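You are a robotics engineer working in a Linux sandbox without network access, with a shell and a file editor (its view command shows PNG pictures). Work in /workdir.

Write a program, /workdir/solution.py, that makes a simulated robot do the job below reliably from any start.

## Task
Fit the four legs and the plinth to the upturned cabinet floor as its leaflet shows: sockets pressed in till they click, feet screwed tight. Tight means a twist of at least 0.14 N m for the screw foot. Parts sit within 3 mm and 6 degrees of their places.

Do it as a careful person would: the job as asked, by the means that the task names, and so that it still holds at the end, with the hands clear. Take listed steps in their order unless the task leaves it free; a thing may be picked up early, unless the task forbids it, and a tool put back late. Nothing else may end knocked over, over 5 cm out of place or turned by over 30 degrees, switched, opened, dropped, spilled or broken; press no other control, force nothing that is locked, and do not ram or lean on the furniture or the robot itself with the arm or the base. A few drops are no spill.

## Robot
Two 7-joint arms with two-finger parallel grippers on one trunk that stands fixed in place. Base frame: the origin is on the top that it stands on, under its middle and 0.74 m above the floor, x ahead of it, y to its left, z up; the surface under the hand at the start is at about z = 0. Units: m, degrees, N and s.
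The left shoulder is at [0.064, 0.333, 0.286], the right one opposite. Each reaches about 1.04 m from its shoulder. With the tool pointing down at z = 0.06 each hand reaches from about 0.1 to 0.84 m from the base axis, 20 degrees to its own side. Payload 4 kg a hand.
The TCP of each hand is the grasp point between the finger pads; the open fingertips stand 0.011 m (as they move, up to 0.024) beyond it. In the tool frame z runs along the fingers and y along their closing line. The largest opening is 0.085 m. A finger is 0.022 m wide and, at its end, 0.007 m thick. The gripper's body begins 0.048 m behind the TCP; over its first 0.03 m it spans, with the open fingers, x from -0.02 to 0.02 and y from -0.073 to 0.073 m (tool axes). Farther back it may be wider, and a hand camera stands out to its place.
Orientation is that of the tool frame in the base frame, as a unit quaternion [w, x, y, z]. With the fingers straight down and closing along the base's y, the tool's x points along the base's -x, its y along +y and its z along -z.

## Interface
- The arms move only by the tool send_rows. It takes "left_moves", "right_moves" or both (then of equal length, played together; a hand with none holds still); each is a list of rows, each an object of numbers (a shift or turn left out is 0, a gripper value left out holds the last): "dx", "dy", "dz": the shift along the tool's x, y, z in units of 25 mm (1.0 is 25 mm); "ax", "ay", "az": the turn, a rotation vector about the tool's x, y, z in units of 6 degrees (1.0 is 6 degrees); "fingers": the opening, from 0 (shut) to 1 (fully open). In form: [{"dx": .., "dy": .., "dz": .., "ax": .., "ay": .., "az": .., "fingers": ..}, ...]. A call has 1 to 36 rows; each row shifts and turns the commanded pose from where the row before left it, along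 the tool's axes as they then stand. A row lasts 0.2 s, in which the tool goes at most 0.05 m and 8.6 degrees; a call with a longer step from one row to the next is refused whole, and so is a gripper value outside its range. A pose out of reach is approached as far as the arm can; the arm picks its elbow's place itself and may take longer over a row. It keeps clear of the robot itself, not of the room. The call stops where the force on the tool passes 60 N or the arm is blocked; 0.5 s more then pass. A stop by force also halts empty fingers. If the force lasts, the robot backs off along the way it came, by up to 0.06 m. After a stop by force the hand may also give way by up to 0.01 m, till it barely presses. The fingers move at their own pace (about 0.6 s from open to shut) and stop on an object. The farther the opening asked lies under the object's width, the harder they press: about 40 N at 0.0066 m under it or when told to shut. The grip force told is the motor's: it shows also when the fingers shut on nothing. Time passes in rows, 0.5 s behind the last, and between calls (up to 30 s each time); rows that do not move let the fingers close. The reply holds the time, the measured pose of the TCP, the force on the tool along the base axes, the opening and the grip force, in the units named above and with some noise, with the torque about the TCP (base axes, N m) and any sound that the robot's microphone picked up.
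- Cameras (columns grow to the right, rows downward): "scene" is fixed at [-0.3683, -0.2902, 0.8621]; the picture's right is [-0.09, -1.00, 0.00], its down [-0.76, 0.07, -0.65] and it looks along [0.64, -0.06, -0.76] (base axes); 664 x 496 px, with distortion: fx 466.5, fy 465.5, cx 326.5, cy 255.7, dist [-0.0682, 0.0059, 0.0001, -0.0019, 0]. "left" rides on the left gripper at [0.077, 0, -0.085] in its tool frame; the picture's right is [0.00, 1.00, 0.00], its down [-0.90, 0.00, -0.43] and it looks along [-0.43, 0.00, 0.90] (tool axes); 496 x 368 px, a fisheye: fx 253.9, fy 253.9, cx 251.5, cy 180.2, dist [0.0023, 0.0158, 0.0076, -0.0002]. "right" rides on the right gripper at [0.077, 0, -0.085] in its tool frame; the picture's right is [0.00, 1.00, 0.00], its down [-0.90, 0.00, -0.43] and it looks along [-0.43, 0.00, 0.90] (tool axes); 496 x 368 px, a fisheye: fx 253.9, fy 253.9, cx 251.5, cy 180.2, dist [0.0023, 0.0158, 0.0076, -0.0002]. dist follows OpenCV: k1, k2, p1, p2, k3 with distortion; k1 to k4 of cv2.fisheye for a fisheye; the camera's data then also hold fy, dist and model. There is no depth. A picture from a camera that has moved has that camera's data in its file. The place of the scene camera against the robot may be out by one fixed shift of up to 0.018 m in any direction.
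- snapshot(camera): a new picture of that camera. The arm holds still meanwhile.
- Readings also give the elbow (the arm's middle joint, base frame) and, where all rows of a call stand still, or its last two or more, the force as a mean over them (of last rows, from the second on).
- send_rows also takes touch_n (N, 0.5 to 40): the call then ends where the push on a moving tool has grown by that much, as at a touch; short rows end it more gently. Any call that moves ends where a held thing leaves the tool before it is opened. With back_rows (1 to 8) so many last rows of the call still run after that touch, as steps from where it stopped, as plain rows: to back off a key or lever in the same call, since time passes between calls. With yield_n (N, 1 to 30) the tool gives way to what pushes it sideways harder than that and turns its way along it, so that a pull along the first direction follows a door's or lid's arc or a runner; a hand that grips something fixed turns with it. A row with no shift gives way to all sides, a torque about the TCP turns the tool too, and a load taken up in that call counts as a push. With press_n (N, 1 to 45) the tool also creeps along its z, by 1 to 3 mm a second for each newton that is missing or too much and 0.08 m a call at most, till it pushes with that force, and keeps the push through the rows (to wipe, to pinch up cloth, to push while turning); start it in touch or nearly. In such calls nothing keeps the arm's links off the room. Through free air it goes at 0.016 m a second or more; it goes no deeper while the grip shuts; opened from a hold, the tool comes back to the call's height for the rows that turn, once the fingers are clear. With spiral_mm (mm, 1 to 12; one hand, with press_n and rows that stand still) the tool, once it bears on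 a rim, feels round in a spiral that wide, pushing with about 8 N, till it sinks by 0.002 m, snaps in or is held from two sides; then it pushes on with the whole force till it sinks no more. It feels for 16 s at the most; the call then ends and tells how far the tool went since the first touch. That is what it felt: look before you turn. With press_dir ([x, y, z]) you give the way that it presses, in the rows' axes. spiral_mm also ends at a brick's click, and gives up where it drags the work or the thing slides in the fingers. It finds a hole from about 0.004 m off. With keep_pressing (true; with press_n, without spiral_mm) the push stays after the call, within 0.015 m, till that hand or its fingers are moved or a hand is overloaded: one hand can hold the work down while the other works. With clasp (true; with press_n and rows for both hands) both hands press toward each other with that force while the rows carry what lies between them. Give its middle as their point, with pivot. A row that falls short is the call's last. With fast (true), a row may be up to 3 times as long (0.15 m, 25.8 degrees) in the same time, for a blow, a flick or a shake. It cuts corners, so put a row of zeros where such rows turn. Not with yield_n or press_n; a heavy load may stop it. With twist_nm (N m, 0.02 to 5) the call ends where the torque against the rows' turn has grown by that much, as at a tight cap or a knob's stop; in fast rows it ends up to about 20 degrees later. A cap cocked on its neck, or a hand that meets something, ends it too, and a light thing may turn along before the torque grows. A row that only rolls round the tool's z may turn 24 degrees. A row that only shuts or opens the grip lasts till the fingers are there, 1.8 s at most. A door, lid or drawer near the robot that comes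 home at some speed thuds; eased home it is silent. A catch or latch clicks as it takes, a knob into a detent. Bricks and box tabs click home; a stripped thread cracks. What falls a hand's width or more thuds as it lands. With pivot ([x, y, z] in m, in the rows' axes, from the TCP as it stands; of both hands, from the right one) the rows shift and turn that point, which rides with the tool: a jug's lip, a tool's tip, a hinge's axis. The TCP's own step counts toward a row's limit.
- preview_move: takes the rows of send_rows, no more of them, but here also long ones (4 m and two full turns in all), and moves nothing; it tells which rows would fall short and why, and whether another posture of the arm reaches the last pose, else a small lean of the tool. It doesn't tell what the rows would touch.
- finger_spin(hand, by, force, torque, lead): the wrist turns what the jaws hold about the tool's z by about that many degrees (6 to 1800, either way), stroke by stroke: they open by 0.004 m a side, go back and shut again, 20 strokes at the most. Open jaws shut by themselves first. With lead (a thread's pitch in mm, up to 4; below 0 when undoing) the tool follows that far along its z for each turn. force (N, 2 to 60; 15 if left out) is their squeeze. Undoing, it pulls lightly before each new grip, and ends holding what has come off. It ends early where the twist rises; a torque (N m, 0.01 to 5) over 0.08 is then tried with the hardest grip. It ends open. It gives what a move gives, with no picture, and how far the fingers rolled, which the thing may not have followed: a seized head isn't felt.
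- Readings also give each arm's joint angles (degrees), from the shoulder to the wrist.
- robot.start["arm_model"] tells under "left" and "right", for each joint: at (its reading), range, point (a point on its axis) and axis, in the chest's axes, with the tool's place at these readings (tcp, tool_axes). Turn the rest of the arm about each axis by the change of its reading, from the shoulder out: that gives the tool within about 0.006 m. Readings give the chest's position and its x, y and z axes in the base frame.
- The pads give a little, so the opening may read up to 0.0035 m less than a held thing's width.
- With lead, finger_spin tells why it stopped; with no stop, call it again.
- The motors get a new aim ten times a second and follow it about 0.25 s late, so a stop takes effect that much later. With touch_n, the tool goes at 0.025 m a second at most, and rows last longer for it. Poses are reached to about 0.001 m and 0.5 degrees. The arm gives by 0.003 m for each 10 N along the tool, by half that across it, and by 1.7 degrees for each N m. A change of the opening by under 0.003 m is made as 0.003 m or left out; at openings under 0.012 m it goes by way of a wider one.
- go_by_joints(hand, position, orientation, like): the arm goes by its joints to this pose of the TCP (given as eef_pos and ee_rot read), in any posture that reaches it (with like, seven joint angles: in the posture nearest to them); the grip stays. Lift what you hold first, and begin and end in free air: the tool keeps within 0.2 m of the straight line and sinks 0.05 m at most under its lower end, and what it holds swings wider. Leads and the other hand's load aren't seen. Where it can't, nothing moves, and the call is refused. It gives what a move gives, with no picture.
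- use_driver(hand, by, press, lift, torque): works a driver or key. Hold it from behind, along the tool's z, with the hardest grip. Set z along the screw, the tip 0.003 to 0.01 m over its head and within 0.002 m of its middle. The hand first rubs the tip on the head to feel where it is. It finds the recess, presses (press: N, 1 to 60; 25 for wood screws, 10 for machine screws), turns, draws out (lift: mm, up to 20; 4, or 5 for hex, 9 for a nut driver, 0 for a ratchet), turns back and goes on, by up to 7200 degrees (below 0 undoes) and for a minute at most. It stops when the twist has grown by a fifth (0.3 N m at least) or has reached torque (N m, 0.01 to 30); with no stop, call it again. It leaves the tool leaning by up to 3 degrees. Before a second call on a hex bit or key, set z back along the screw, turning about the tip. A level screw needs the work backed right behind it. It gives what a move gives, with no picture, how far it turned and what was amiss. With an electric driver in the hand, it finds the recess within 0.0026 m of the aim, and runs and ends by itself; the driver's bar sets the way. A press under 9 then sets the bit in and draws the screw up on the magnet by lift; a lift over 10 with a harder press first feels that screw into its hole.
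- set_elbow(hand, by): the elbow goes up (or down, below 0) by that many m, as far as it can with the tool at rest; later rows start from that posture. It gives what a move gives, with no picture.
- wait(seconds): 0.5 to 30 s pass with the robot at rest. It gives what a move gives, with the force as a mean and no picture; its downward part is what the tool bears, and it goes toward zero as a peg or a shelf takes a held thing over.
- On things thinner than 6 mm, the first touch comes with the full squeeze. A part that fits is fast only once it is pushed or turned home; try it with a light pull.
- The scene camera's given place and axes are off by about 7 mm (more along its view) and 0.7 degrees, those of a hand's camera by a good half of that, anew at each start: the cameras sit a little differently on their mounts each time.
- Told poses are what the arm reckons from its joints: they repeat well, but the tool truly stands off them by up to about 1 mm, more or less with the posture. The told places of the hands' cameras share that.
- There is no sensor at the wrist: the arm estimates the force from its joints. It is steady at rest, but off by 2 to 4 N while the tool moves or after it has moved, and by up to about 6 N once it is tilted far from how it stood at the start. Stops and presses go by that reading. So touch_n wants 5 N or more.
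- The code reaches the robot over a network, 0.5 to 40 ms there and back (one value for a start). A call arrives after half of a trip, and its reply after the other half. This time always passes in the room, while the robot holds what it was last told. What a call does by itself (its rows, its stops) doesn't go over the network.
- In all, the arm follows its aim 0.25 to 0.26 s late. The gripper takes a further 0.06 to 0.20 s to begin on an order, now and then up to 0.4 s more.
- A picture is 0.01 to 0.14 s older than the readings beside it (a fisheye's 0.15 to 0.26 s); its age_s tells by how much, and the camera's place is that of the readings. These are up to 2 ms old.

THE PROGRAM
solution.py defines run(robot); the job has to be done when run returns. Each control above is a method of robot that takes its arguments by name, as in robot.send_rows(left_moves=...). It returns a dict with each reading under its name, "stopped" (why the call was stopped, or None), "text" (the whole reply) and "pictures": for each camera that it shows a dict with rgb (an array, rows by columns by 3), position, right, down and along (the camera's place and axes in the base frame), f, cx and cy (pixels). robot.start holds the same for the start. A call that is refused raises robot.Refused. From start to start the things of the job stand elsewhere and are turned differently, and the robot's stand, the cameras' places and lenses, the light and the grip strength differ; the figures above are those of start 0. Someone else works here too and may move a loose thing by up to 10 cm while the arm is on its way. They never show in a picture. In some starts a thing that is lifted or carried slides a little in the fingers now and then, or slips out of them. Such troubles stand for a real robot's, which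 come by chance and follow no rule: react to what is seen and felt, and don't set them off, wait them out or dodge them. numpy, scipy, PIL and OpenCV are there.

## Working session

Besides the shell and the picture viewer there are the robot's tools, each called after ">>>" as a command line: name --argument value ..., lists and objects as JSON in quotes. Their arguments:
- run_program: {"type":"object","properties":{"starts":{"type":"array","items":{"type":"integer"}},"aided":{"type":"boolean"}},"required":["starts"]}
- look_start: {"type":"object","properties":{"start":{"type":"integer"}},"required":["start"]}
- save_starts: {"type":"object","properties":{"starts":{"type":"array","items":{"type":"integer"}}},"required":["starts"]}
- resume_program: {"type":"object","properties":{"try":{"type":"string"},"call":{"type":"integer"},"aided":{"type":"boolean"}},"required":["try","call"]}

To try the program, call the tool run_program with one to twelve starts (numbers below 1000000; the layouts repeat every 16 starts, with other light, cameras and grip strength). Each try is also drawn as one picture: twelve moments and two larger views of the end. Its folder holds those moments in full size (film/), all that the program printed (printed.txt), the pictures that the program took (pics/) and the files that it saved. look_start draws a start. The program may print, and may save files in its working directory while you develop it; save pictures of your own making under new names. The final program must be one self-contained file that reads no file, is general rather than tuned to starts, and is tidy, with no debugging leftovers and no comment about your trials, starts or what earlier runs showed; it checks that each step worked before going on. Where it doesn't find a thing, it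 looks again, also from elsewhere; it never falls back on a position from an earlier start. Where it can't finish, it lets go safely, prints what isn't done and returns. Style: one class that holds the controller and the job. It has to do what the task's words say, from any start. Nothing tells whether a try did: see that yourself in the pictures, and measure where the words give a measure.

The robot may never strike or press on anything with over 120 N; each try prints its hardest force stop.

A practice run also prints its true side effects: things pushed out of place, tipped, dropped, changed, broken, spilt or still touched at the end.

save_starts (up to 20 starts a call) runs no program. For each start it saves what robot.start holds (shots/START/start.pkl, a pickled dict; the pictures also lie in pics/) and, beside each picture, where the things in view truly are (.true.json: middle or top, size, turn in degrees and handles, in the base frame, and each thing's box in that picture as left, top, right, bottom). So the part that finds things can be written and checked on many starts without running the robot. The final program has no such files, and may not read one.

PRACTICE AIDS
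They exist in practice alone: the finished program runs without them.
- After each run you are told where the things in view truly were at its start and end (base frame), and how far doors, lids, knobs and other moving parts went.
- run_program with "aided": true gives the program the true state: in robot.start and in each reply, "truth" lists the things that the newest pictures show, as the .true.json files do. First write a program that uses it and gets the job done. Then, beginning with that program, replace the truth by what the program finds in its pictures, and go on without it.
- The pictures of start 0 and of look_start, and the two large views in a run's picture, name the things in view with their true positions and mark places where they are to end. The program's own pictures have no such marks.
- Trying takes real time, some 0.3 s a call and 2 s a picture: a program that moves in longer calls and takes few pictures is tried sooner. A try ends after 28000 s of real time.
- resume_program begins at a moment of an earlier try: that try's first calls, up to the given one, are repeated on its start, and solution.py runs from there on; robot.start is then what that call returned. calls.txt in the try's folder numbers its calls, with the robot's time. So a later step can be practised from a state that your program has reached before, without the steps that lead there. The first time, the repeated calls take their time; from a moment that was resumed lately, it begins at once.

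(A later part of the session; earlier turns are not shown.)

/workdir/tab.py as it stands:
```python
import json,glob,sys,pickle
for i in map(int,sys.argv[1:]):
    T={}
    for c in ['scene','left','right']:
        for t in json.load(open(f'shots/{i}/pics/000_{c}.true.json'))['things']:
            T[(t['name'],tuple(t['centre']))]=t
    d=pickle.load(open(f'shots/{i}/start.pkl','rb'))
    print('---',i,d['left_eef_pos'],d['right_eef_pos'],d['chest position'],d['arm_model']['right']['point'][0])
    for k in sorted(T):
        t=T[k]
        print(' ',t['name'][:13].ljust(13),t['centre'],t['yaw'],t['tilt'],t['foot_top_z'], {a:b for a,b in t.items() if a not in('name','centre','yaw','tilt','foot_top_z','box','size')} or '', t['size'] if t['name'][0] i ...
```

```bash
cd /workdir; python3 tab.py 8 9 10 11 12 13 14 15 | grep -v "leaflet" | sed 's/  */ /g'
```

```text
--- 8 [0.5405, -0.0573, 0.3207] [0.4133, -0.6287, 0.3236] [-0.0001, -0.0001, 0.2856] [0.06, -0.33, -0.1283]
 cabinet floor [0.417, -0.347, 0.018] -45.0 0 [0.009, 0.027] [0.36, 0.22, 0.018]
 leg kit board [0.449, -0.315, 0.018] -45.0 0 [0.0, 0.035] 
 leg socket [0.126, -0.255, 0.019] 139.0 0 [0.0, 0.038] 
 leg socket [0.185, -0.371, 0.019] -151.0 0 [0.0, 0.038] 
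 leg socket [0.375, -0.567, 0.019] -67.0 0 [0.0, 0.038] 
 leg socket [0.662, -0.709, 0.032] -61.0 0 [0.013, 0.051] 
 leg tube [-0.014, -0.178, 0.016] -53.0 90 [-0.003, 0.035] 
 leg tube [0.28, -0.108, 0.052] 126.0 0 [0.009, 0.094] 
 leg tube [0.495, -0.745, 0.043] 81.0 0 [0.0, 0.085] 
 leg tube [0.738, -0.661, 0.052] -93.0 0 [0.009, 0.094] 
 plinth board [0.535, -0.229, 0.047] -45.0 0 [0.009, 0.084] [0.36, 0.072, 0.075]
 screw foot [0.179, -0.115, 0.035] -126.0 0 [0.011, 0.058] 
 screw foot [0.221, 0.003, 0.033] 6.0 0 [0.009, 0.056] 
 screw foot [0.587, -0.523, 0.035] -45.0 0 [0.011, 0.058] 
 screw foot [0.648, -0.585, 0.035] -45.0 0 [0.011, 0.058] 
--- 9 [0.4589, -0.018, 0.3592] [0.4012, -0.482, 0.3484] [0.0, -0.0001, 0.2859] [0.06, -0.33, -0.1283]
 cabinet floor [0.417, -0.347, 0.018] -45.0 0 [0.009, 0.027] [0.36, 0.22, 0.018]
 leg kit board [0.449, -0.315, 0.018] -45.0 0 [0.0, 0.035] 
 leg socket [0.154, -0.287, 0.019] 78.0 0 [0.0, 0.038] 
 leg socket [0.185, -0.172, 0.028] -171.0 0 [0.009, 0.047] 
 leg socket [0.51, -0.644, 0.019] 37.0 0 [0.0, 0.038] 
 leg socket [0.591, -0.704, 0.019] -57.0 0 [0.0, 0.038] 
 leg tube [0.175, -0.057, 0.052] 169.0 0 [0.009, 0.094] 
 leg tube [0.354, -0.087, 0.052] -7.0 0 [0.009, 0.094] 
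 leg tube [0.548, -0.768, 0.043] -174.0 0 [0.0, 0.085] 
 leg tube [0.698, -0.687, 0.052] 158.0 0 [0.009, 0.094] 
 plinth board [0.535, -0.229, 0.047] -45.0 0 [0.009, 0.084] [0.36, 0.072, 0.075]
 screw foot [0.034, -0.206, 0.024] 148.0 0 [0.0, 0.047] 
 screw foot [0.271, -0.05, 0.033] -59.0 0 [0.009, 0.056] 
 screw foot [0.587, -0.523, 0.035] -45.0 0 [0.011, 0.058] 
 screw foot [0.648, -0.585, 0.035] -45.0 0 [0.011, 0.058] 
--- 10 [0.3743, -0.0375, 0.3453] [0.4961, -0.5401, 0.2768] [0.0, -0.0, 0.2858] [0.06, -0.33, -0.1283]
 cabinet floor [0.453, -0.311, 0.018] -45.0 0 [0.009, 0.027] [0.36, 0.22, 0.018]
 leg kit board [0.484, -0.279, 0.018] -45.0 0 [0.0, 0.035] 
 leg socket [0.105, -0.163, 0.019] -114.0 0 [0.0, 0.038] 
 leg socket [0.143, -0.255, 0.019] 26.0 0 [0.0, 0.038] 
 leg socket [0.446, -0.527, 0.019] -43.0 0 [0.0, 0.038] 
 leg socket [0.621, -0.649, 0.024] -48.0 46 [-0.007, 0.056] 
 leg tube [0.003, -0.145, 0.016] -48.0 90 [-0.003, 0.035] 
 leg tube [0.279, -0.038, 0.052] -75.0 0 [0.009, 0.094] 
 leg tube [0.583, -0.715, 0.043] -5.0 0 [0.0, 0.085] 
 leg tube [0.687, -0.708, 0.052] 87.0 0 [0.009, 0.094] 
 plinth board [0.571, -0.193, 0.047] -45.0 0 [0.009, 0.084] [0.36, 0.072, 0.075]
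 screw foot [0.249, -0.181, 0.033] 161.0 0 [0.009, 0.056] 
 screw foot [0.361, -0.073, 0.033] 28.0 0 [0.009, 0.056] 
 screw foot [0.622, -0.488, 0.035] -45.0 0 [0.011, 0.058] 
 screw foot [0.718, -0.588, 0.033] -133.0 0 [0.009, 0.056] 
--- 11 [0.3759, -0.0185, 0.3468] [0.4732, -0.5382, 0.3031] [-0.0, -0.0001, 0.2857] [0.06, -0.33, -0.1283]
 cabinet floor [0.417, -0.347, 0.018] -45.0 0 [0.009, 0.027] [0.36, 0.22, 0.018]
 leg kit board [0.449, -0.315, 0.018] -45.0 0 [0.0, 0.035] 
 leg socket [-0.015, -0.165, 0.019] -2.0 0 [0.0, 0.038] 
 leg socket [0.121, 0.036, 0.019] -75.0 0 [0.0, 0.038] 
 leg socket [0.489, -0.628, 0.019] -75.0 0 [0.0, 0.038] 
 leg socket [0.573, -0.705, 0.019] -20.0 24 [-0.009, 0.046] 
 leg tube [0.213, -0.025, 0.052] -61.0 0 [0.009, 0.094] 
 leg tube [0.291, -0.045, 0.052] -143.0 0 [0.009, 0.094] 
 leg tube [0.611, -0.778, 0.016] -46.0 90 [-0.003, 0.035] 
 leg tube [0.702, -0.646, 0.052] -45.0 0 [0.009, 0.094] 
 plinth board [0.535, -0.229, 0.047] -45.0 0 [0.009, 0.084] [0.36, 0.072, 0.075]
 screw foot [0.219, -0.379, 0.024] -76.0 0 [0.0, 0.047] 
 screw foot [0.26, -0.129, 0.033] -57.0 0 [0.009, 0.056] 
 screw foot [0.587, -0.523, 0.035] -45.0 0 [0.011, 0.058] 
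 screw foot [0.648, -0.585, 0.035] -45.0 0 [0.011, 0.058] 
--- 12 [0.5428, -0.0172, 0.283] [0.4335, -0.6152, 0.2733] [0.0001, -0.0001, 0.2859] [0.06, -0.33, -0.1283]
 cabinet floor [0.417, -0.347, 0.018] -45.0 0 [0.009, 0.027] [0.36, 0.22, 0.018]
 leg kit board [0.449, -0.315, 0.018] -45.0 0 [0.0, 0.035] 
 leg socket [0.011, -0.196, 0.019] 44.0 0 [0.0, 0.038] 
 leg socket [0.189, -0.361, 0.019] -156.0 0 [0.0, 0.038] 
 leg socket [0.435, -0.619, 0.019] -138.0 0 [0.0, 0.038] 
 leg socket [0.555, -0.691, 0.019] -45.0 0 [0.0, 0.038] 
 leg tube [0.305, -0.081, 0.052] -56.0 0 [0.009, 0.094] 
 leg tube [0.522, -0.764, 0.043] -44.0 0 [0.0, 0.085] 
 leg tube [0.77, -0.748, 0.016] 60.0 90 [-0.002, 0.034] 
 plinth board [0.552, -0.246, 0.047] -45.0 0 [0.009, 0.084] [0.36, 0.072, 0.075]
 screw foot [0.226, -0.034, 0.033] 86.0 0 [0.009, 0.056] 
 screw foot [0.279, -0.163, 0.033] -149.0 0 [0.009, 0.056] 
 screw foot [0.587, -0.523, 0.035] -45.0 0 [0.011, 0.058] 
 screw foot [0.658, -0.633, 0.033] -20.0 0 [0.009, 0.056] 
--- 13 [0.3695, -0.071, 0.3587] [0.4046, -0.5084, 0.3205] [-0.0001, 0.0, 0.2859] [0.06, -0.33, -0.1283]
 cabinet floor [0.417, -0.346, 0.018] -45.0 0 [0.009, 0.027] [0.36, 0.22, 0.018]
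 leg kit board [0.449, -0.315, 0.018] -45.0 0 [0.0, 0.035] 
 leg socket [0.05, -0.204, 0.019] 141.0 0 [0.0, 0.038] 
 leg socket [0.255, -0.035, 0.028] 53.0 0 [0.009, 0.047] 
 leg socket [0.424, -0.606, 0.019] 74.0 0 [0.0, 0.038] 
 leg socket [0.609, -0.662, 0.03] 21.0 0 [0.011, 0.049] 
 leg tube [0.182, -0.072, 0.052] -152.0 0 [0.009, 0.094] 
 leg tube [0.213, -0.141, 0.052] -157.0 0 [0.009, 0.094] 
 leg tube [0.567, -0.81, 0.043] -146.0 0 [0.0, 0.085] 
 leg tube [0.703, -0.802, 0.016] 35.0 90 [-0.003, 0.035] 
 plinth board [0.535, -0.228, 0.047] -45.0 0 [0.009, 0.084] [0.36, 0.072, 0.075]
 screw foot [0.152, -0.009, 0.033] 122.0 0 [0.009, 0.056] 
 screw foot [0.314, -0.113, 0.033] -4.0 0 [0.009, 0.056] 
 screw foot [0.587, -0.523, 0.035] -45.0 0 [0.011, 0.058] 
 screw foot [0.648, -0.585, 0.035] -45.0 0 [0.011, 0.058] 
--- 14 [0.3736, -0.0489, 0.273] [0.4474, -0.4879, 0.3263] [-0.0001, -0.0002, 0.2859] [0.06, -0.33, -0.1283]
 cabinet floor [0.417, -0.346, 0.018] -45.0 0 [0.009, 0.027] [0.36, 0.22, 0.018]
 leg kit board [0.449, -0.315, 0.018] -45.0 0 [0.0, 0.035] 
 leg socket [0.011, -0.18, 0.019] -148.0 0 [0.0, 0.038] 
 leg socket [0.098, -0.243, 0.019] -132.0 0 [0.0, 0.038] 
 leg socket [0.364, -0.554, 0.019] 178.0 0 [0.0, 0.038] 
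 leg socket [0.625, -0.631, 0.028] 139.0 24 [0.0, 0.055] 
 leg tube [0.139, -0.459, 0.043] 22.0 0 [0.0, 0.085] 
 leg tube [0.189, -0.279, 0.052] 44.0 0 [0.009, 0.094] 
 leg tube [0.538, -0.749, 0.043] 133.0 0 [0.0, 0.085] 
 leg tube [0.676, -0.605, 0.052] -134.0 0 [0.009, 0.094] 
 plinth board [0.535, -0.228, 0.047] -45.0 0 [0.009, 0.084] [0.36, 0.072, 0.075]
 screw foot [0.175, -0.192, 0.033] -16.0 0 [0.009, 0.056] 
 screw foot [0.316, -0.097, 0.033] 69.0 0 [0.009, 0.056] 
 screw foot [0.587, -0.523, 0.035] -45.0 0 [0.011, 0.058] 
 screw foot [0.668, -0.764, 0.018] 74.0 64 [-0.026, 0.062] 
--- 15 [0.4533, -0.0782, 0.3125] [0.4693, -0.5487, 0.3032] [0.0, 0.0001, 0.2857] [0.06, -0.33, -0.1283]
 cabinet floor [0.417, -0.347, 0.018] -45.0 0 [0.009, 0.027] [0.36, 0.22, 0.018]
 leg kit board [0.449, -0.315, 0.018] -45.0 0 [0.0, 0.035] 
 leg socket [0.128, -0.116, 0.028] -74.0 0 [0.009, 0.047] 
 leg socket [0.276, -0.028, 0.028] 11.0 0 [0.009, 0.047] 
 leg socket [0.401, -0.574, 0.019] 90.0 0 [0.0, 0.038] 
 leg socket [0.59, -0.643, 0.03] -45.0 0 [0.011, 0.049] 
 leg tube [-0.072, -0.231, 0.043] 29.0 0 [0.0, 0.085] 
 leg tube [0.283, -0.132, 0.052] -68.0 0 [0.009, 0.094] 
 leg tube [0.517, -0.743, 0.043] -84.0 0 [0.0, 0.085] 
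 leg tube [0.778, -0.734, 0.016] 46.0 90 [-0.003, 0.035] 
 plinth board [0.535, -0.229, 0.047] -45.0 0 [0.009, 0.084] [0.36, 0.072, 0.075]
 screw foot [0.04, -0.23, 0.024] -57.0 0 [0.0, 0.047] 
 screw foot [0.127, -0.256, 0.021] -111.0 73 [-0.016, 0.059] 
 screw foot [0.601, -0.781, 0.024] -72.0 0 [0.0, 0.047] 
 screw foot [0.648, -0.585, 0.035] -45.0 0 [0.011, 0.058] 
```

```bash
cd /workdir; python3 -c "
import cv2,numpy as np
im=cv2.imread('shots/9/pics/000_scene.png')[90:330,400:620]
a=cv2.resize(im,None,fx=4,fy=4,interpolation=cv2.INTER_CUBIC)
cv2.imwrite('v/leaf.png',a)
"
```

```text
(no output)
```

View /workdir/v/leaf.png

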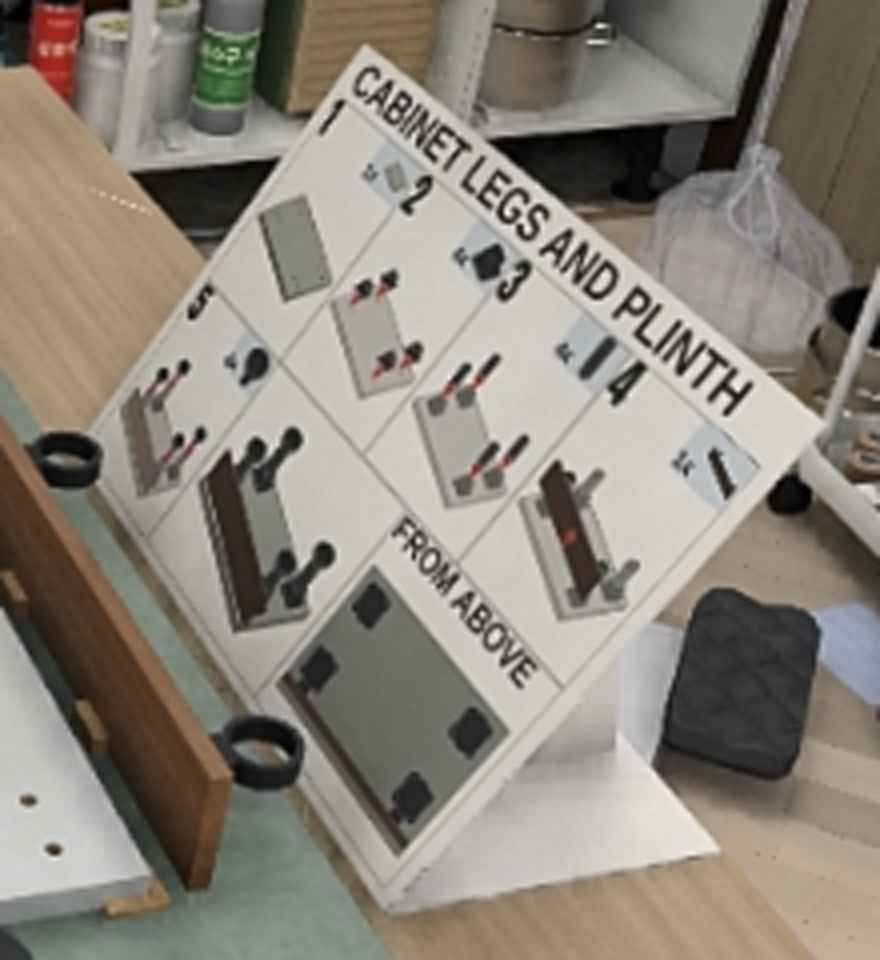

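```bash
cd /workdir; cat > lib0.py <<'E'
import numpy as np, cv2, math, pickle, os, time
from scipy.spatial.transform import Rotation as Rot
def q2R(q): return Rot.from_quat([q[1],q[2],q[3],q[0]]).as_matrix()
def R2q(R):
    q=Rot.from_matrix(R).as_quat(); return [float(q[3]),float(q[0]),float(q[1]),float(q[2])]
def Rz(d): return Rot.from_euler('z',d,degrees=True).as_matrix()
def Ry(d): return Rot.from_euler('y',d,degrees=True).as_matrix()
def Rx(d): return Rot.from_euler('x',d,degrees=True).as_matrix()
DOWN=np.diag([-1.,1,-1])
def down(yaw,pitch=0): return Rz(yaw)@DOWN@Ry(pitch)
class Bot:
    def __init__(s,robot):
        s.r=robot; s.last=robot.start; s.n=0; s.log=[]
    def pose(s,h): return np.array(s.last[h+'_eef_pos']), q2R(s.last[h+'_ee_rot'])
    def upd(s,d):
        s.last=d; return d
    def rows(s,p0,R0,p1,R1,step=0.045,ang=8.0):
        rv=Rot.from_matrix(R0.T@R1).as_rotvec()
        n=max(1,math.ceil(np.linalg.norm(p1-p0)/step),math.ceil(np.degrees(np.linalg.norm(rv))/ang))
        out=[]
        for i in range(n):
            R=R0@Rot.from_rotvec(rv*i/n).as_matrix()
            d=R.T@(p1-p0)/n/0.025; a=np.degrees(rv)/n/6
            out.append(dict(dx=float(d[0]),dy=float(d[1]),dz=float(d[2]),ax=float(a[0]),ay=float(a[1]),az=float(a[2])))
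        return out
    def send(s,h,rows,**kw):
        return s.upd(s.r.send_rows(**{h+'_moves':rows},**kw))
    def move(s,h,p,R=None,step=0.045,ang=8.0,**kw):
        p0,R0=s.pose(h)
        if R is None: R=R0
        rows=s.rows(p0,R0,np.array(p,float),R,step,ang)
        for i in range(0,len(rows),36):
            d=s.send(h,rows[i:i+36],**kw)
            if d['stopped']: print('STOP',d['stopped']); break
        p1,R1=s.pose(h)
        print('move',h,np.round(p,4),'err mm',np.round((p1-p)*1000,1),'deg',round(np.degrees(Rot.from_matrix(R1.T@R).magnitude()),2),'F',d[h+'_wrist_force'],'q',d[h+'_joint angles'],'t',d['clock'])
        return d
    def grip(s,h,w,n=1):
        return s.send(h,[dict(fingers=float(np.clip(w/0.085,0,1)))]*n)
    def snap(s,cam,name=None):
        d=s.upd(s.r.snapshot(camera=cam)) 
        s.n+=1
        pickle.dump({k:v for k,v in d.items()},open(f'snap_{name or s.n}.pkl','wb'))
        return d
E
cat > solution.py <<'E'
import sys,os,time
print(os.getcwd(), os.path.exists('/workdir/lib0.py'), __file__)
sys.path.insert(0,'/workdir')
from lib0 import *
def run(robot):
    b=Bot(robot)
    print(robot.start['truth'][:2])
    C=np.array([0.417,-0.347,0]);u=np.array([1,-1,0])/2**.5;v=np.array([1,1,0])/2**.5;z=np.array([0,0,1.])
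    t=time.time()
    d=b.move('left',[0.3,0.15,0.35])
    print(time.time()-t, d.keys(), d['pictures'].keys()); print(d['text'])
    b.move('right',C+0.30*z,down(45))
    t=time.time()
    d=b.snap('right'); print(time.time()-t, d.keys()); print(d['text'])
    for du in (-0.1,0,0.1):
        b.move('right',C+0.17*v+du*u+0.27*z,down(45,-25))
        b.snap('right')
    for du in (0.12,0,-0.12):
        b.move('right',C+0.17*v+du*u+0.17*z,down(45,-25))
        b.snap('right')
    b.move('right',C+0.2*z,down(45)); b.snap('right')
    b.move('right',C+0.13*u+0.1*z,down(45)); b.snap('right')
    b.move('right',C+0.13*u+0.15*z,down(45))
    b.move('right',[0.455,-0.644,0.15],down(0)); b.snap('right')
    b.move('right',[0.455,-0.644,0.075],down(0)); b.snap('right')
    b.snap('scene')
E
```

```text
(no output)
```

>>> run_program --starts '[0]' --aided true

```text
start 0: the program crashed; ended at 4 s after 3 calls; force stops 0; side effects: none; picture: runs/002_start0/film.png
truly, at the start (base frame, m): leg tube middle [0.087, 0.048, 0.043], turned -23.0 degrees; leg tube middle [0.649, -0.699, 0.052], turned -45.0 degrees; leg tube middle [0.207, -0.192, 0.052], turned -145.0 degrees; leg tube middle [0.549, -0.72, 0.043], turned 134.0 degrees; plinth board middle [0.535, -0.229, 0.047], turned -45.0 degrees; leg socket middle [-0.028, -0.146, 0.019], turned 53.0 degrees; leg socket middle [0.455, -0.644, 0.019], turned -70.0 degrees; leg socket middle [0.109, -0.116, 0.031], turned -85.0 degrees; leg socket middle [0.614, -0.757, 0.019], turned -161.0 degrees; screw foot middle [0.14, -0.267, 0.024], turned 50.0 degrees; screw foot middle [0.587, -0.523, 0.035], turned -45.0 degrees; screw foot middle [0.298, -0.064, 0.033], turned -125.0 degrees;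 screw foot middle [0.674, -0.622, 0.031], turned 157.0 degrees; cabinet floor panel middle [0.417, -0.347, 0.018], turned -45.0 degrees; leg leaflet middle [0.643, -0.121, 0.133], turned -45.0 degrees; leg kit board middle [0.449, -0.315, 0.018], turned -45.0 degrees
truly, at the end (base frame, m): leg tube middle [0.087, 0.048, 0.043], turned -23.0 degrees; leg tube middle [0.649, -0.699, 0.052], turned -45.0 degrees; leg tube middle [0.207, -0.192, 0.052], turned -145.0 degrees; leg tube middle [0.549, -0.72, 0.043], turned 134.0 degrees; plinth board middle [0.535, -0.229, 0.047], turned -45.0 degrees; leg socket middle [-0.028, -0.146, 0.019], turned 53.0 degrees; leg socket middle [0.455, -0.644, 0.019], turned -70.0 degrees; leg socket middle [0.109, -0.116, 0.031], turned -85.0 degrees; leg socket middle [0.614, -0.757, 0.019], turned -161.0 degrees; screw foot middle [0.14, -0.267, 0.024], turned 50.0 degrees; screw foot middle [0.587, -0.523, 0.035], turned -45.0 degrees; screw foot middle [0.298, -0.064, 0.033], turned -125.0 degrees; screw foot middle [0.674, -0.622, 0.031], turned 157.0 degrees; cabinet floor panel middle [0.417, -0.347, 0.018], turned -45.0 degrees; leg kit board middle [0.449, -0.315, 0.018], turned -45.0 degrees; leg leaflet middle [0.643, -0.121, 0.133], turned -45.0 degrees
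, 'size': [0.032, 0.032, 0.085], 'yaw': -23.0, 'tilt': 0, 'foot_top_z': [0.0, 0.085]}, {'name': 'leg tube', 'centre': [0.649, -0.699, 0.052], 'size': [0.032, 0.032, 0.085], 'yaw': -45.0, 'tilt': 0, 'foot_top_z': [0.009, 0.094]}]
move left [0.3  0.15 0.35] err mm [ 0.4 -0.2 -0.3] deg 0.16 F [0.0, -2.3, 0.7] q [41.4, -1.5, 4.6, 100.1, 0.1, 81.5, 143.3] t 2.3
4.869186162948608 dict_keys(['stopped', 'text', 'clock', 'left_eef_pos', 'left_ee_rot', 'left_wrist_force', 'left_ft_torque', 'left_width', 'left_gripper_force', 'left_joint angles', 'left_elbow', 'right_eef_pos', 'right_ee_rot', 'right_wrist_force', 'right_ft_torque', 'right_width', 'right_gripper_force', 'right_joint angles', 'right_elbow', "left joints allow a turn about the tool's z of", 'chest position', 'chest axes', 'truth', 'pictures']) dict_keys([])
clock: 2.3
left_eef_pos: [0.3004, 0.1498, 0.3497]
left_ee_rot: [-0.001, 0.001, 1.0, 0.0]
left_wrist_force: [0.0, -2.3, 0.7]
left_ft_torque: [0.33, -0.1, 0.05]
left_width: 0.0851
left_gripper_force: 0.1
left_joint angles: [41.4, -1.5, 4.6, 100.1, 0.1, 81.5, 143.3]
left_elbow: [0.056, 0.3411, 0.7059]
right_eef_pos: [0.4246, -0.5685, 0.254]
right_ee_rot: [0.0, 0.0, 1.0, 0.0]
right_wrist_force: [-0.1, -0.3, -0.1]
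right_ft_torque: [0.03, 0.0, -0.01]
right_width: 0.0851
right_gripper_force: 0.1
right_joint angles: [-16.6, 20.5, 23.3, 92.6, -8.5, 68.6, -138.3]
right_elbow: [0.2019, -0.379, 0.6791]
left joints allow a turn about the tool's z of: [30.0, -310.0]
chest position: [0.0001, -0.0, 0.2858]
chest axes: [[1.0, 0.0, 0.0], [0.0, 1.0, 0.0], [0.0, 0.0, 1.0]]
move right [ 0.417 -0.347  0.3  ] err mm [-0.1  0.9  0.3] deg 0.24 F [1.0, -1.4, -0.2] q [4.4, 7.4, 8.3, 99.8, -1.1, 72.6, -130.9] t 4.2
1.0741894245147705 dict_keys(['stopped', 'text', 'taken', 'truth', 'pictures'])
taken
Traceback (most recent call last):
  File "solution.py", line 16, in run
    b.move('right',C+0.17*v+du*u+0.27*z,down(45,-25))
    ~~~~~~^^^^^^^^^^^^^^^^^^^^^^^^^^^^^^^^^^^^^^^^^^^
  File "/workdir/lib0.py", line 29, in move
    p0,R0=s.pose(h)
          ~~~~~~^^^
  File "/workdir/lib0.py", line 14, in pose
    def pose(s,h): return np.array(s.last[h+'_eef_pos']), q2R(s.last[h+'_ee_rot'])
                                   ~~~~~~^^^^^^^^^^^^^^
KeyError: 'right_eef_pos'
```

```bash
cd /workdir; ls -R runs | head -40; head -c 400 runs/002_start0/printed.txt; sed -i "s/d=s.upd(s.r.snapshot(camera=cam)) /d=dict(s.last); d.update(s.r.snapshot(camera=cam))/" lib0.py; sed -i "s/print(robot.start\['truth'\]\[:2\])//; s/print(time.time()-t, d.keys(), d\['pictures'\].keys()); print(d\['text'\])//" solution.py
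```

```text
runs:
002_start0

runs/002_start0:
calls.txt
film
film.png
pics
printed.txt
snap_1.pkl
solution.py

runs/002_start0/film:
00_0s.png
01_0s.png
02_0s.png
03_0s.png
04_0s.png
05_0s.png
06_4s.png
07_4s.png
08_4s.png
09_4s.png
10_4s.png
11_4s.png

runs/002_start0/pics:
000_left.json
000_left.png
000_right.json
000_right.png
000_scene.json
000_scene.png
003_right.json
003_right.png
/workdir/runs/002_start0 True solution.py
[{'name': 'leg tube', 'centre': [0.087, 0.048, 0.043], 'size': [0.032, 0.032, 0.085], 'yaw': -23.0, 'tilt': 0, 'foot_top_z': [0.0, 0.085]}, {'name': 'leg tube', 'centre': [0.649, -0.699, 0.052], 'size': [0.032, 0.032, 0.085], 'yaw': -45.0, 'tilt': 0, 'foot_top_z': [0.009, 0.094]}]
move left [0.3  0.15 0.35] err mm [ 0.4 -0.2 -0.3] deg 0.16 F [0.0, -2.3, 0.
```

>>> run_program --starts '[0]' --aided true

```text
start 0: the program ran to its end; ended at 22 s after 25 calls; force stops 0; side effects: none; picture: runs/003_start0/film.png
truly, at the start (base frame, m): leg tube middle [0.087, 0.048, 0.043], turned -23.0 degrees; leg tube middle [0.649, -0.699, 0.052], turned -45.0 degrees; leg tube middle [0.207, -0.192, 0.052], turned -145.0 degrees; leg tube middle [0.549, -0.72, 0.043], turned 134.0 degrees; plinth board middle [0.535, -0.229, 0.047], turned -45.0 degrees; leg socket middle [-0.028, -0.146, 0.019], turned 53.0 degrees; leg socket middle [0.455, -0.644, 0.019], turned -70.0 degrees; leg socket middle [0.109, -0.116, 0.031], turned -85.0 degrees; leg socket middle [0.614, -0.757, 0.019], turned -161.0 degrees; screw foot middle [0.14, -0.267, 0.024], turned 50.0 degrees; screw foot middle [0.587, -0.523, 0.035], turned -45.0 degrees; screw foot middle [0.298, -0.064, 0.033], turned -125.0 degrees; screw foot middle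 [0.674, -0.622, 0.031], turned 157.0 degrees; cabinet floor panel middle [0.417, -0.347, 0.018], turned -45.0 degrees; leg leaflet middle [0.643, -0.121, 0.133], turned -45.0 degrees; leg kit board middle [0.449, -0.315, 0.018], turned -45.0 degrees
truly, at the end (base frame, m): leg tube middle [0.087, 0.048, 0.043], turned -23.0 degrees; leg tube middle [0.649, -0.699, 0.052], turned -45.0 degrees; leg tube middle [0.207, -0.192, 0.052], turned -145.0 degrees; leg tube middle [0.549, -0.72, 0.043], turned 134.0 degrees; plinth board middle [0.535, -0.229, 0.047], turned -45.0 degrees; leg socket middle [-0.028, -0.146, 0.019], turned 53.0 degrees; leg socket middle [0.455, -0.644, 0.019], turned -70.0 degrees; leg socket middle [0.109, -0.116, 0.031], turned -85.0 degrees; leg socket middle [0.614, -0.757, 0.019], turned -161.0 degrees; screw foot middle [0.14, -0.267, 0.024], turned 50.0 degrees; screw foot middle [0.587, -0.523, 0.035], turned -45.0 degrees; screw foot middle [0.298, -0.064, 0.033], turned -125.0 degrees; screw foot middle [0.674, -0.622, 0.031], turned 157.0 degrees; cabinet floor panel middle [0.417, -0.347, 0.018], turned -45.0 degrees; leg kit board middle [0.449, -0.315, 0.018], turned -45.0 degrees
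/workdir/runs/003_start0 True solution.py
move left [0.3  0.15 0.35] err mm [ 0.  -0.3 -0.2] deg 0.11 F [-0.1, -2.2, 0.7] q [41.4, -1.5, 4.6, 100.1, 0.1, 81.5, 143.2] t 2.3
move right [ 0.417 -0.347  0.3  ] err mm [ 0.   0.5 -0.2] deg 0.26 F [0.8, -1.7, -0.2] q [4.3, 7.5, 8.3, 99.8, -1.3, 72.6, -130.7] t 4.2
1.0200164318084717 dict_keys(['stopped', 'text', 'clock', 'left_eef_pos', 'left_ee_rot', 'left_wrist_force', 'left_ft_torque', 'left_width', 'left_gripper_force', 'left_joint angles', 'left_elbow', 'right_eef_pos', 'right_ee_rot', 'right_wrist_force', 'right_ft_torque', 'right_width', 'right_gripper_force', 'right_joint angles', 'right_elbow', "right joints allow a turn about the tool's z of", 'chest position', 'chest axes', 'truth', 'pictures', 'taken'])
taken
move right [ 0.4665 -0.1561  0.27  ] err mm [-0.2 -0.2 -1.1] deg 0.51 F [0.9, -2.8, -0.2] q [13.8, 7.0, -0.8, 112.2, -18.5, 40.7, -137.8] t 5.7
move right [ 0.5372 -0.2268  0.27  ] err mm [ 1.4 -0.8  0.3] deg 0.57 F [-0.2, -2.3, 0.6] q [3.0, 14.7, 2.5, 102.2, -25.1, 47.7, -120.7] t 6.9
move right [ 0.6079 -0.2975  0.27  ] err mm [-0.9  1.4  0.4] deg 0.3 F [0.0, -2.5, -0.4] q [-4.3, 23.3, 4.7, 89.5, -27.0, 54.6, -113.4] t 8.8
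move right [ 0.6221 -0.3116  0.17  ] err mm [ 0.1 -1.3  0.3] deg 0.46 F [-0.3, -1.5, -1.0] q [-8.9, 32.2, 0.2, 95.0, -30.6, 41.4, -104.9] t 10.7
move right [ 0.5372 -0.2268  0.17  ] err mm [-0.5 -0.   1.1] deg 0.26 F [0.7, -1.9, 0.2] q [0.0, 22.8, -1.8, 112.2, -33.1, 30.8, -109.7] t 11.9
move right [ 0.4524 -0.1419  0.17  ] err mm [-0.5  0.  -0.6] deg 0.28 F [0.7, -2.3, 0.8] q [15.9, 15.5, -1.9, 124.8, -32.8, 19.9, -123.5] t 13.1
move right [ 0.417 -0.347  0.2  ] err mm [ 0.8 -0.3  0.2] deg 0.27 F [1.0, -0.9, 0.8] q [10.4, 14.4, 16.7, 111.9, -5.3, 54.6, -126.2] t 14.6
move right [ 0.5089 -0.4389  0.1   ] err mm [-0.4  0.3  0.9] deg 0.26 F [0.2, -0.9, 1.5] q [-4.5, 35.0, 13.9, 100.5, -10.9, 46.1, -111.4] t 16.8
move right [ 0.5089 -0.4389  0.15  ] err mm [ 0.2 -1.  -1.8] deg 0.18 F [-0.5, -1.8, 1.0] q [-3.6, 30.6, 15.3, 97.6, -9.7, 53.0, -112.3] t 18.4
move right [ 0.455 -0.644  0.15 ] err mm [1.5 1.5 1.5] deg 0.11 F [-0.6, -0.4, -0.4] q [-21.6, 36.4, 27.4, 88.7, -18.4, 59.4, -126.1] t 20.9
move right [ 0.455 -0.644  0.075] err mm [-0.9 -1.2  0.4] deg 0.11 F [-0.5, -1.4, 1.7] q [-23.3, 42.9, 25.1, 93.1, -22.4, 49.1, -122.6] t 21.9
```

```bash
cd /workdir; cat > mont.py <<'E'
import sys,cv2,numpy as np
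# usage: mont.py out cols scale files...
out,cols,sc=sys.argv[1],int(sys.argv[2]),float(sys.argv[3])
ims=[]
for f in sys.argv[4:]:
    g=1
    crop=None
    if '@' in f: f,c=f.split('@'); c=c.split(','); crop=list(map(int,c[:4])); g=float(c[4]) if len(c)>4 else 1
    im=cv2.imread(f)
    if crop: im=im[crop[1]:crop[3],crop[0]:crop[2]]
    if g!=1: im=(255*(im/255.)**g).astype(np.uint8)
    im=cv2.resize(im,None,fx=sc,fy=sc,interpolation=cv2.INTER_CUBIC if sc>1 else cv2.INTER_AREA)
    cv2.putText(im,f.split('/')[-1][:-4],(3,12),0,0.45,(0,255,255),1)
    ims.append(im)
H=max(i.shape[0] for i in ims);W=max(i.shape[1] for i in ims)
rows=(len(ims)+cols-1)//cols
M=np.zeros((rows*H,cols*W,3),np.uint8)
for k,i in enumerate(ims): M[k//cols*H:k//cols*H+i.shape[0],k%cols*W:k%cols*W+i.shape[1]]=i
cv2.imwrite(out,M)
E
ls runs/003_start0/pics/*.png; P=runs/003_start0/pics; python3 mont.py v/a.png 3 1 $(ls $P/*right.png | tail -n +2)
```

```text
runs/003_start0/pics/000_left.png
runs/003_start0/pics/000_right.png
runs/003_start0/pics/000_scene.png
runs/003_start0/pics/003_right.png
runs/003_start0/pics/006_right.png
runs/003_start0/pics/008_right.png
runs/003_start0/pics/010_right.png
runs/003_start0/pics/012_right.png
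runs/003_start0/pics/015_right.png
runs/003_start0/pics/017_right.png
runs/003_start0/pics/019_right.png
runs/003_start0/pics/021_right.png
runs/003_start0/pics/025_right.png
runs/003_start0/pics/027_right.png
runs/003_start0/pics/028_scene.png
```

View /workdir/v/a.png

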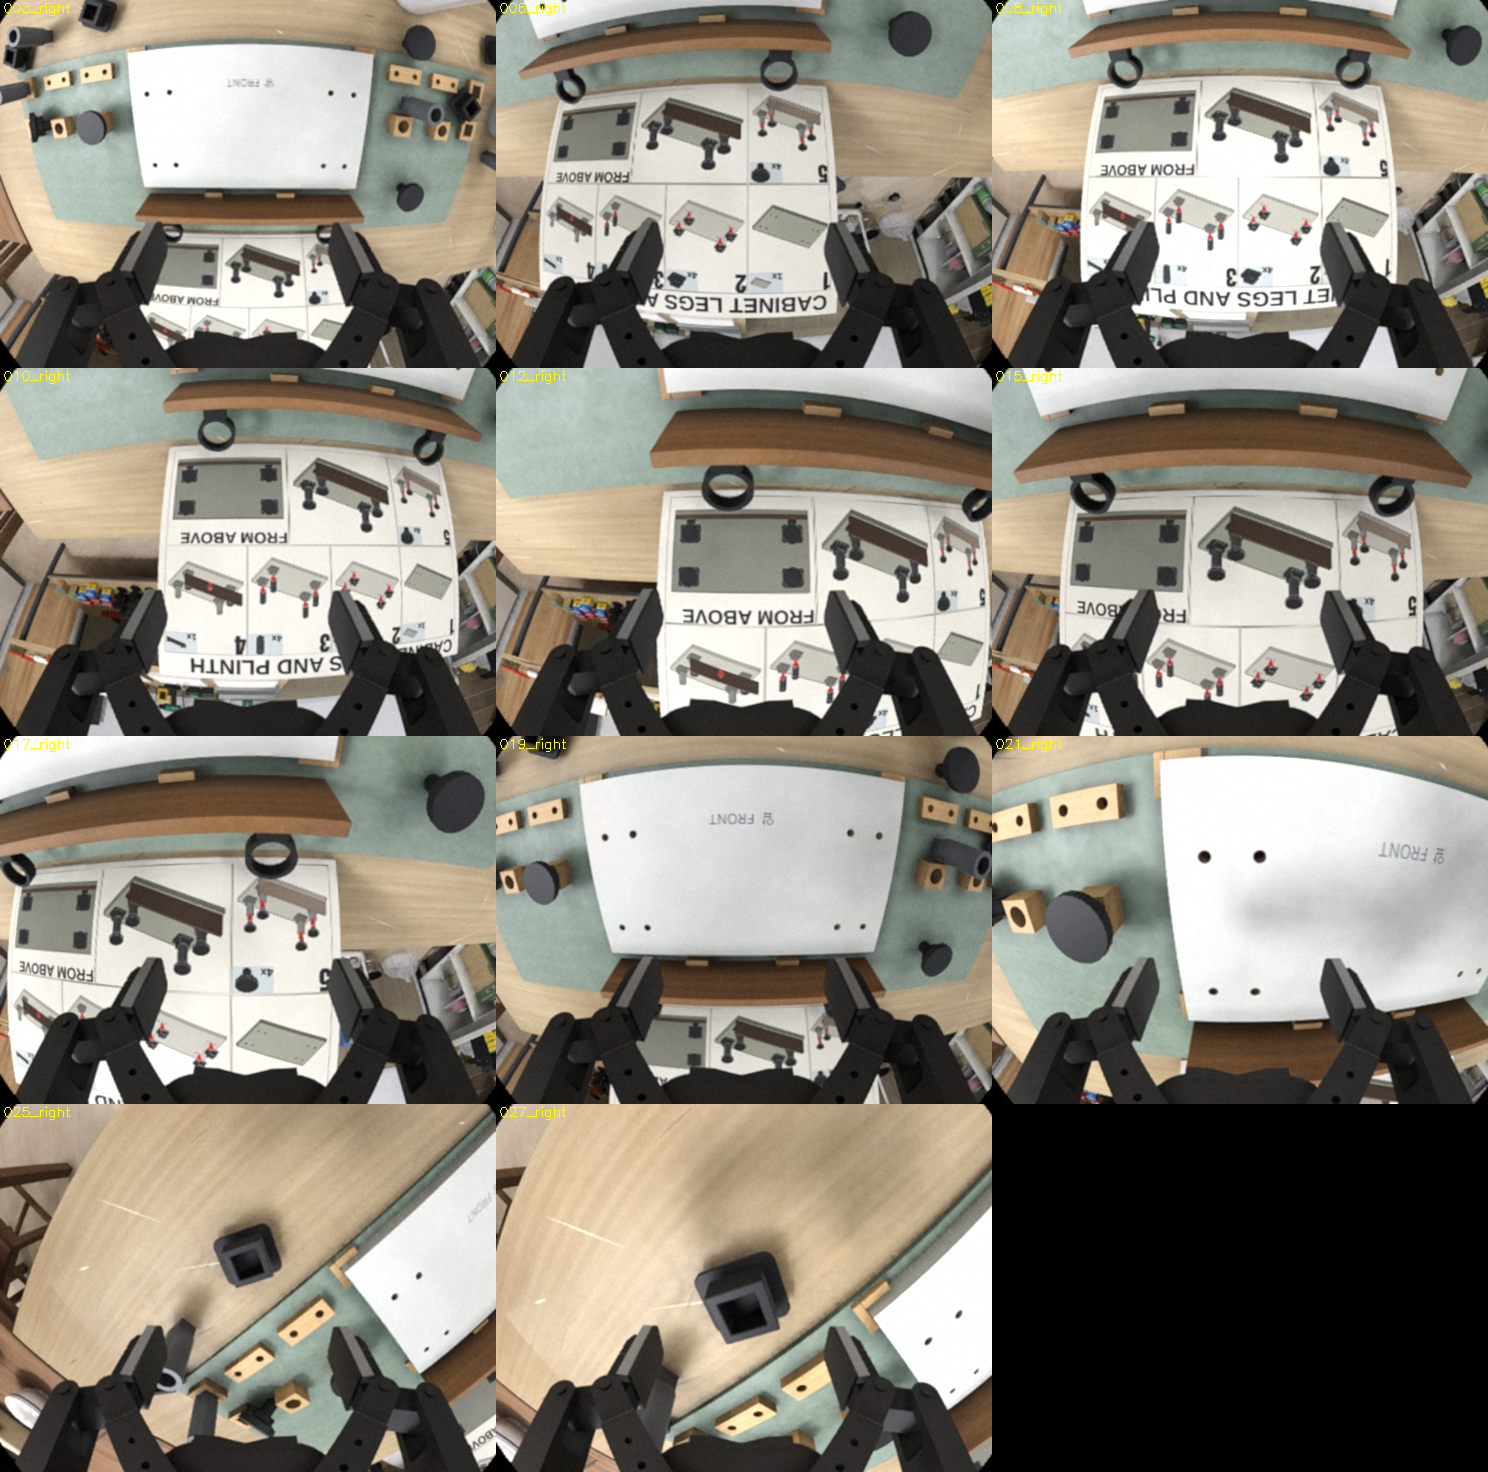

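```bash
cd /workdir; P=runs/003_start0/pics; python3 - <<'E'
import cv2,numpy as np
P='runs/003_start0/pics/'
a=cv2.imread(P+'012_right.png')[120:340,160:490]
b=cv2.imread(P+'017_right.png')[115:335,10:340]
f=lambda a: cv2.resize(cv2.rotate((255*(a/255.)**0.7).astype(np.uint8),cv2.ROTATE_180),None,fx=3,fy=3,interpolation=cv2.INTER_CUBIC)
cv2.imwrite('v/a.png',np.vstack([f(a),f(b)]))
E
cat runs/003_start0/calls.txt | cut -c1-200 | head -12
```

```text
1 2.3 s send_rows
2 4.2 s send_rows
3 4.2 s snapshot
4 5.7 s send_rows
5 5.7 s snapshot
6 6.9 s send_rows
7 6.9 s snapshot
8 8.8 s send_rows
9 8.8 s snapshot
10 10.7 s send_rows
11 10.7 s snapshot
12 11.9 s send_rows
```

View /workdir/v/a.png

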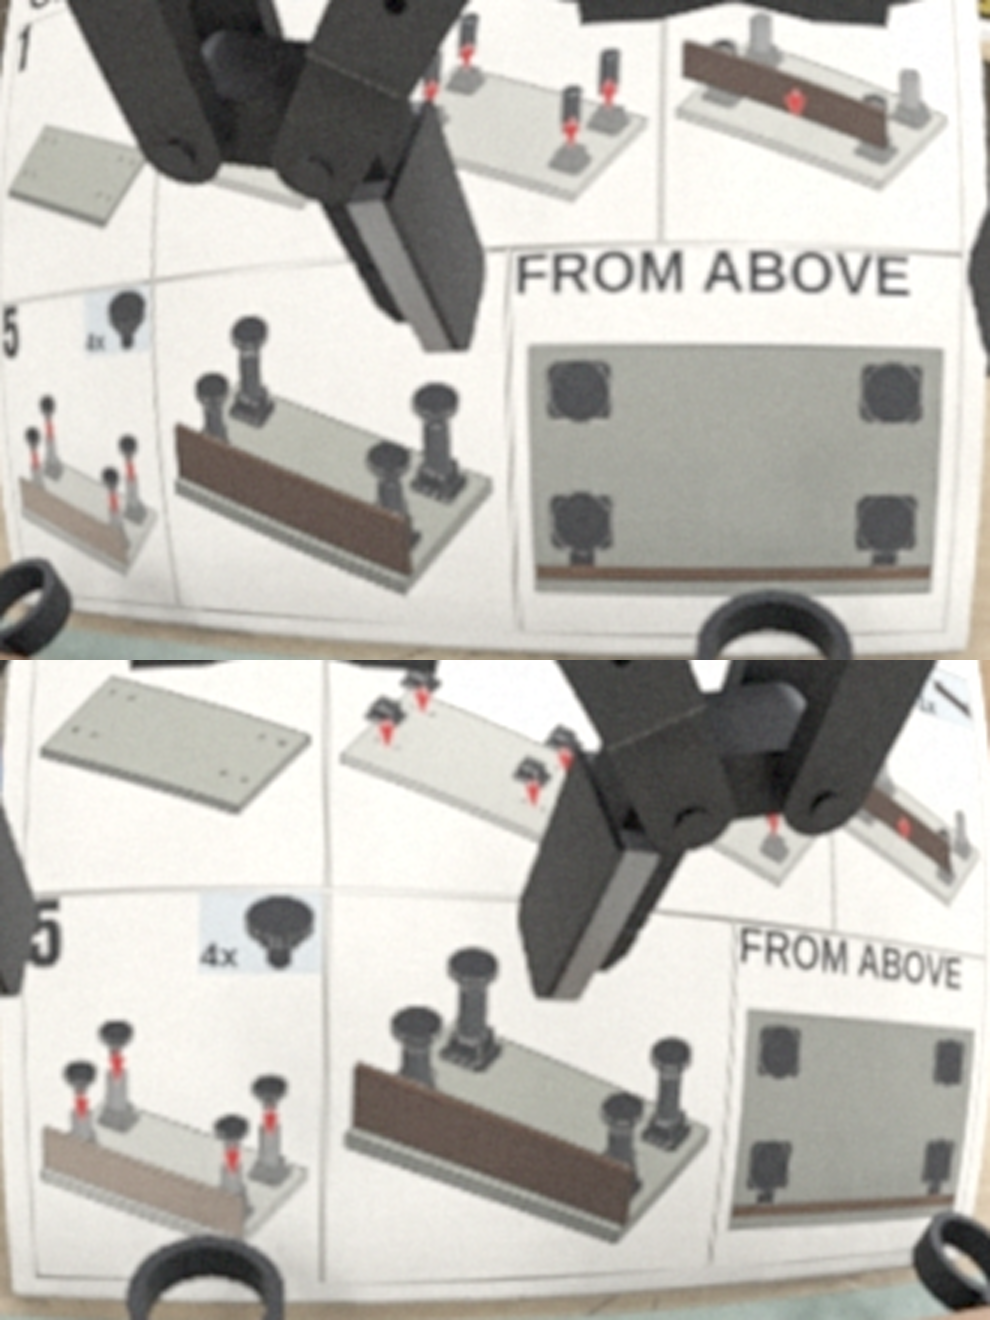

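```bash
cd /workdir; cat > cam0.py <<'E'
import numpy as np, cv2, pickle
def proj(p,X):
    X=np.atleast_2d(X)-p['position']
    c=X@np.array([p['right'],p['down'],p['along']]).T
    k=p['dist']
    if p['model']=='fisheye':
        r=np.hypot(c[:,0],c[:,1])+1e-12; t=np.arctan2(r,c[:,2]); t2=t*t
        d=t*(1+t2*(k[0]+t2*(k[1]+t2*(k[2]+t2*k[3]))))/r
        x,y=c[:,0]*d,c[:,1]*d
    else:
        a,b=c[:,0]/c[:,2],c[:,1]/c[:,2]; r2=a*a+b*b; g=1+r2*(k[0]+r2*(k[1]+r2*k[4]))
        x=a*g+2*k[2]*a*b+k[3]*(r2+2*a*a); y=b*g+k[2]*(r2+2*b*b)+2*k[3]*a*b
    return np.c_[p['f']*x+p['cx'],p['fy']*y+p['cy']]
def ray(p,uv):
    uv=np.atleast_2d(np.array(uv,float)); K=np.array([[p['f'],0,p['cx']],[0,p['fy'],p['cy']],[0,0,1]])
    f=cv2.fisheye.undistortPoints if p['model']=='fisheye' else cv2.undistortPoints
    n=f(uv[:,None],K,np.array(p['dist']))[:,0]
    d=np.c_[n,np.ones(len(n))]@np.array([p['right'],p['down'],p['along']])
    return d/np.linalg.norm(d,axis=1)[:,None]
def onz(p,uv,z):
    d=ray(p,uv); return p['position']+d*((z-p['position'][2])/d[:,2])[:,None]
def start(i): return pickle.load(open(f'/workdir/shots/{i}/start.pkl','rb'))
def ortho(p,z,x0,x1,y0,y1,res):
    X,Y=np.meshgrid(np.arange(x0,x1,res),np.arange(y1,y0,-res))
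    uv=proj(p,np.c_[X.ravel(),Y.ravel(),np.full(X.size,z)]).reshape(*X.shape,2).astype(np.float32)
    return cv2.remap(p['rgb'],uv[...,0],uv[...,1],cv2.INTER_LINEAR)[...,::-1].copy()
E
python3 - <<'E'
import sys; sys.path.insert(0,'/workdir')
from cam0 import *
for i in range(16):
    s=start(i); p=s['pictures']['scene']; print(i,p['position'],p['f'],p['rgb'].shape,[ (round(s['pictures'][h]['f'],1),s['pictures'][h]['rgb'].shape,s['pictures'][h]['cx'],s['pictures'][h]['cy'],s['pictures'][h]['model']) for h in ('left','right')])
ims=[]
for i in (0,10,15,2):
    im=ortho(start(i)['pictures']['scene'],0,-0.4,1.0,-1.1,0.5,0.0025)
    for x in np.arange(-0.4,1,0.2): cv2.line(im,(int((x+0.4)/.0025),0),(int((x+.4)/.0025),1000),(255,0,0),1); cv2.putText(im,'%.1f'%x,(int((x+0.4)/.0025),12),0,.4,(0,255,255))
    for y in np.arange(-1,0.5,0.2): cv2.line(im,(0,int((0.5-y)/.0025)),(1000,int((0.5-y)/.0025)),(255,0,0),1); cv2.putText(im,'%.1f'%y,(0,int((0.5-y)/.0025)),0,.4,(0,255,255))
    ims.append(im)
cv2.imwrite('v/a.png',np.vstack([np.hstack(ims[:2]),np.hstack(ims[2:])]))
E
```

```text
0 [-0.3683 -0.2902  0.8621] 466.5 (496, 664, 3) [(253.9, (368, 496, 3), 251.5, 180.2, 'fisheye'), (253.9, (368, 496, 3), 251.5, 180.2, 'fisheye')]
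1 [ 0.4001 -0.659   1.1196] 411.1 (496, 664, 3) [(253.9, (368, 496, 3), 251.5, 180.2, 'fisheye'), (253.9, (368, 496, 3), 251.5, 180.2, 'fisheye')]
2 [ 0.3065 -0.9794  1.4033] 561.0 (496, 664, 3) [(253.9, (368, 496, 3), 251.5, 180.2, 'fisheye'), (253.9, (368, 496, 3), 251.5, 180.2, 'fisheye')]
3 [-0.6661 -0.4042  0.9667] 638.8 (496, 664, 3) [(253.9, (368, 496, 3), 251.5, 180.2, 'fisheye'), (253.9, (368, 496, 3), 251.5, 180.2, 'fisheye')]
4 [ 0.4742 -0.7673  1.0704] 455.9 (496, 664, 3) [(253.9, (368, 496, 3), 251.5, 180.2, 'fisheye'), (253.9, (368, 496, 3), 251.5, 180.2, 'fisheye')]
5 [ 1.0006 -1.2586  0.4018] 638.1 (496, 664, 3) [(253.9, (368, 496, 3), 251.5, 180.2, 'fisheye'), (253.9, (368, 496, 3), 251.5, 180.2, 'fisheye')]
6 [ 0.7984 -1.1325  0.7491] 479.1 (496, 664, 3) [(253.9, (368, 496, 3), 251.5, 180.2, 'fisheye'), (253.9, (368, 496, 3), 251.5, 180.2, 'fisheye')]
7 [ 0.4084 -1.8712  1.0687] 638.8 (496, 664, 3) [(253.9, (368, 496, 3), 251.5, 180.2, 'fisheye'), (253.9, (368, 496, 3), 251.5, 180.2, 'fisheye')]
8 [ 0.5775 -1.8308  1.0943] 638.8 (496, 664, 3) [(253.9, (368, 496, 3), 251.5, 180.2, 'fisheye'), (253.9, (368, 496, 3), 251.5, 180.2, 'fisheye')]
9 [ 0.7936 -1.1042  0.7236] 517.8 (496, 664, 3) [(253.9, (368, 496, 3), 251.5, 180.2, 'fisheye'), (253.9, (368, 496, 3), 251.5, 180.2, 'fisheye')]
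10 [-0.0822 -0.3804  1.3852] 637.9 (496, 664, 3) [(253.9, (368, 496, 3), 251.5, 180.2, 'fisheye'), (253.9, (368, 496, 3), 251.5, 180.2, 'fisheye')]
11 [ 0.2969 -1.5133  0.8988] 638.8 (496, 664, 3) [(253.9, (368, 496, 3), 251.5, 180.2, 'fisheye'), (253.9, (368, 496, 3), 251.5, 180.2, 'fisheye')]
12 [ 0.789  -1.1184  0.7669] 440.6 (496, 664, 3) [(253.9, (368, 496, 3), 251.5, 180.2, 'fisheye'), (253.9, (368, 496, 3), 251.5, 180.2, 'fisheye')]
13 [ 0.4023 -0.8714  1.1037] 428.7 (496, 664, 3) [(253.9, (368, 496, 3), 251.5, 180.2, 'fisheye'), (253.9, (368, 496, 3), 251.5, 180.2, 'fisheye')]
14 [ 0.378  -0.9581  1.3596] 638.8 (496, 664, 3) [(253.9, (368, 496, 3), 251.5, 180.2, 'fisheye'), (253.9, (368, 496, 3), 251.5, 180.2, 'fisheye')]
15 [-0.622  -0.1941  0.9956] 591.0 (496, 664, 3) [(253.9, (368, 496, 3), 251.5, 180.2, 'fisheye'), (253.9, (368, 496, 3), 251.5, 180.2, 'fisheye')]
```

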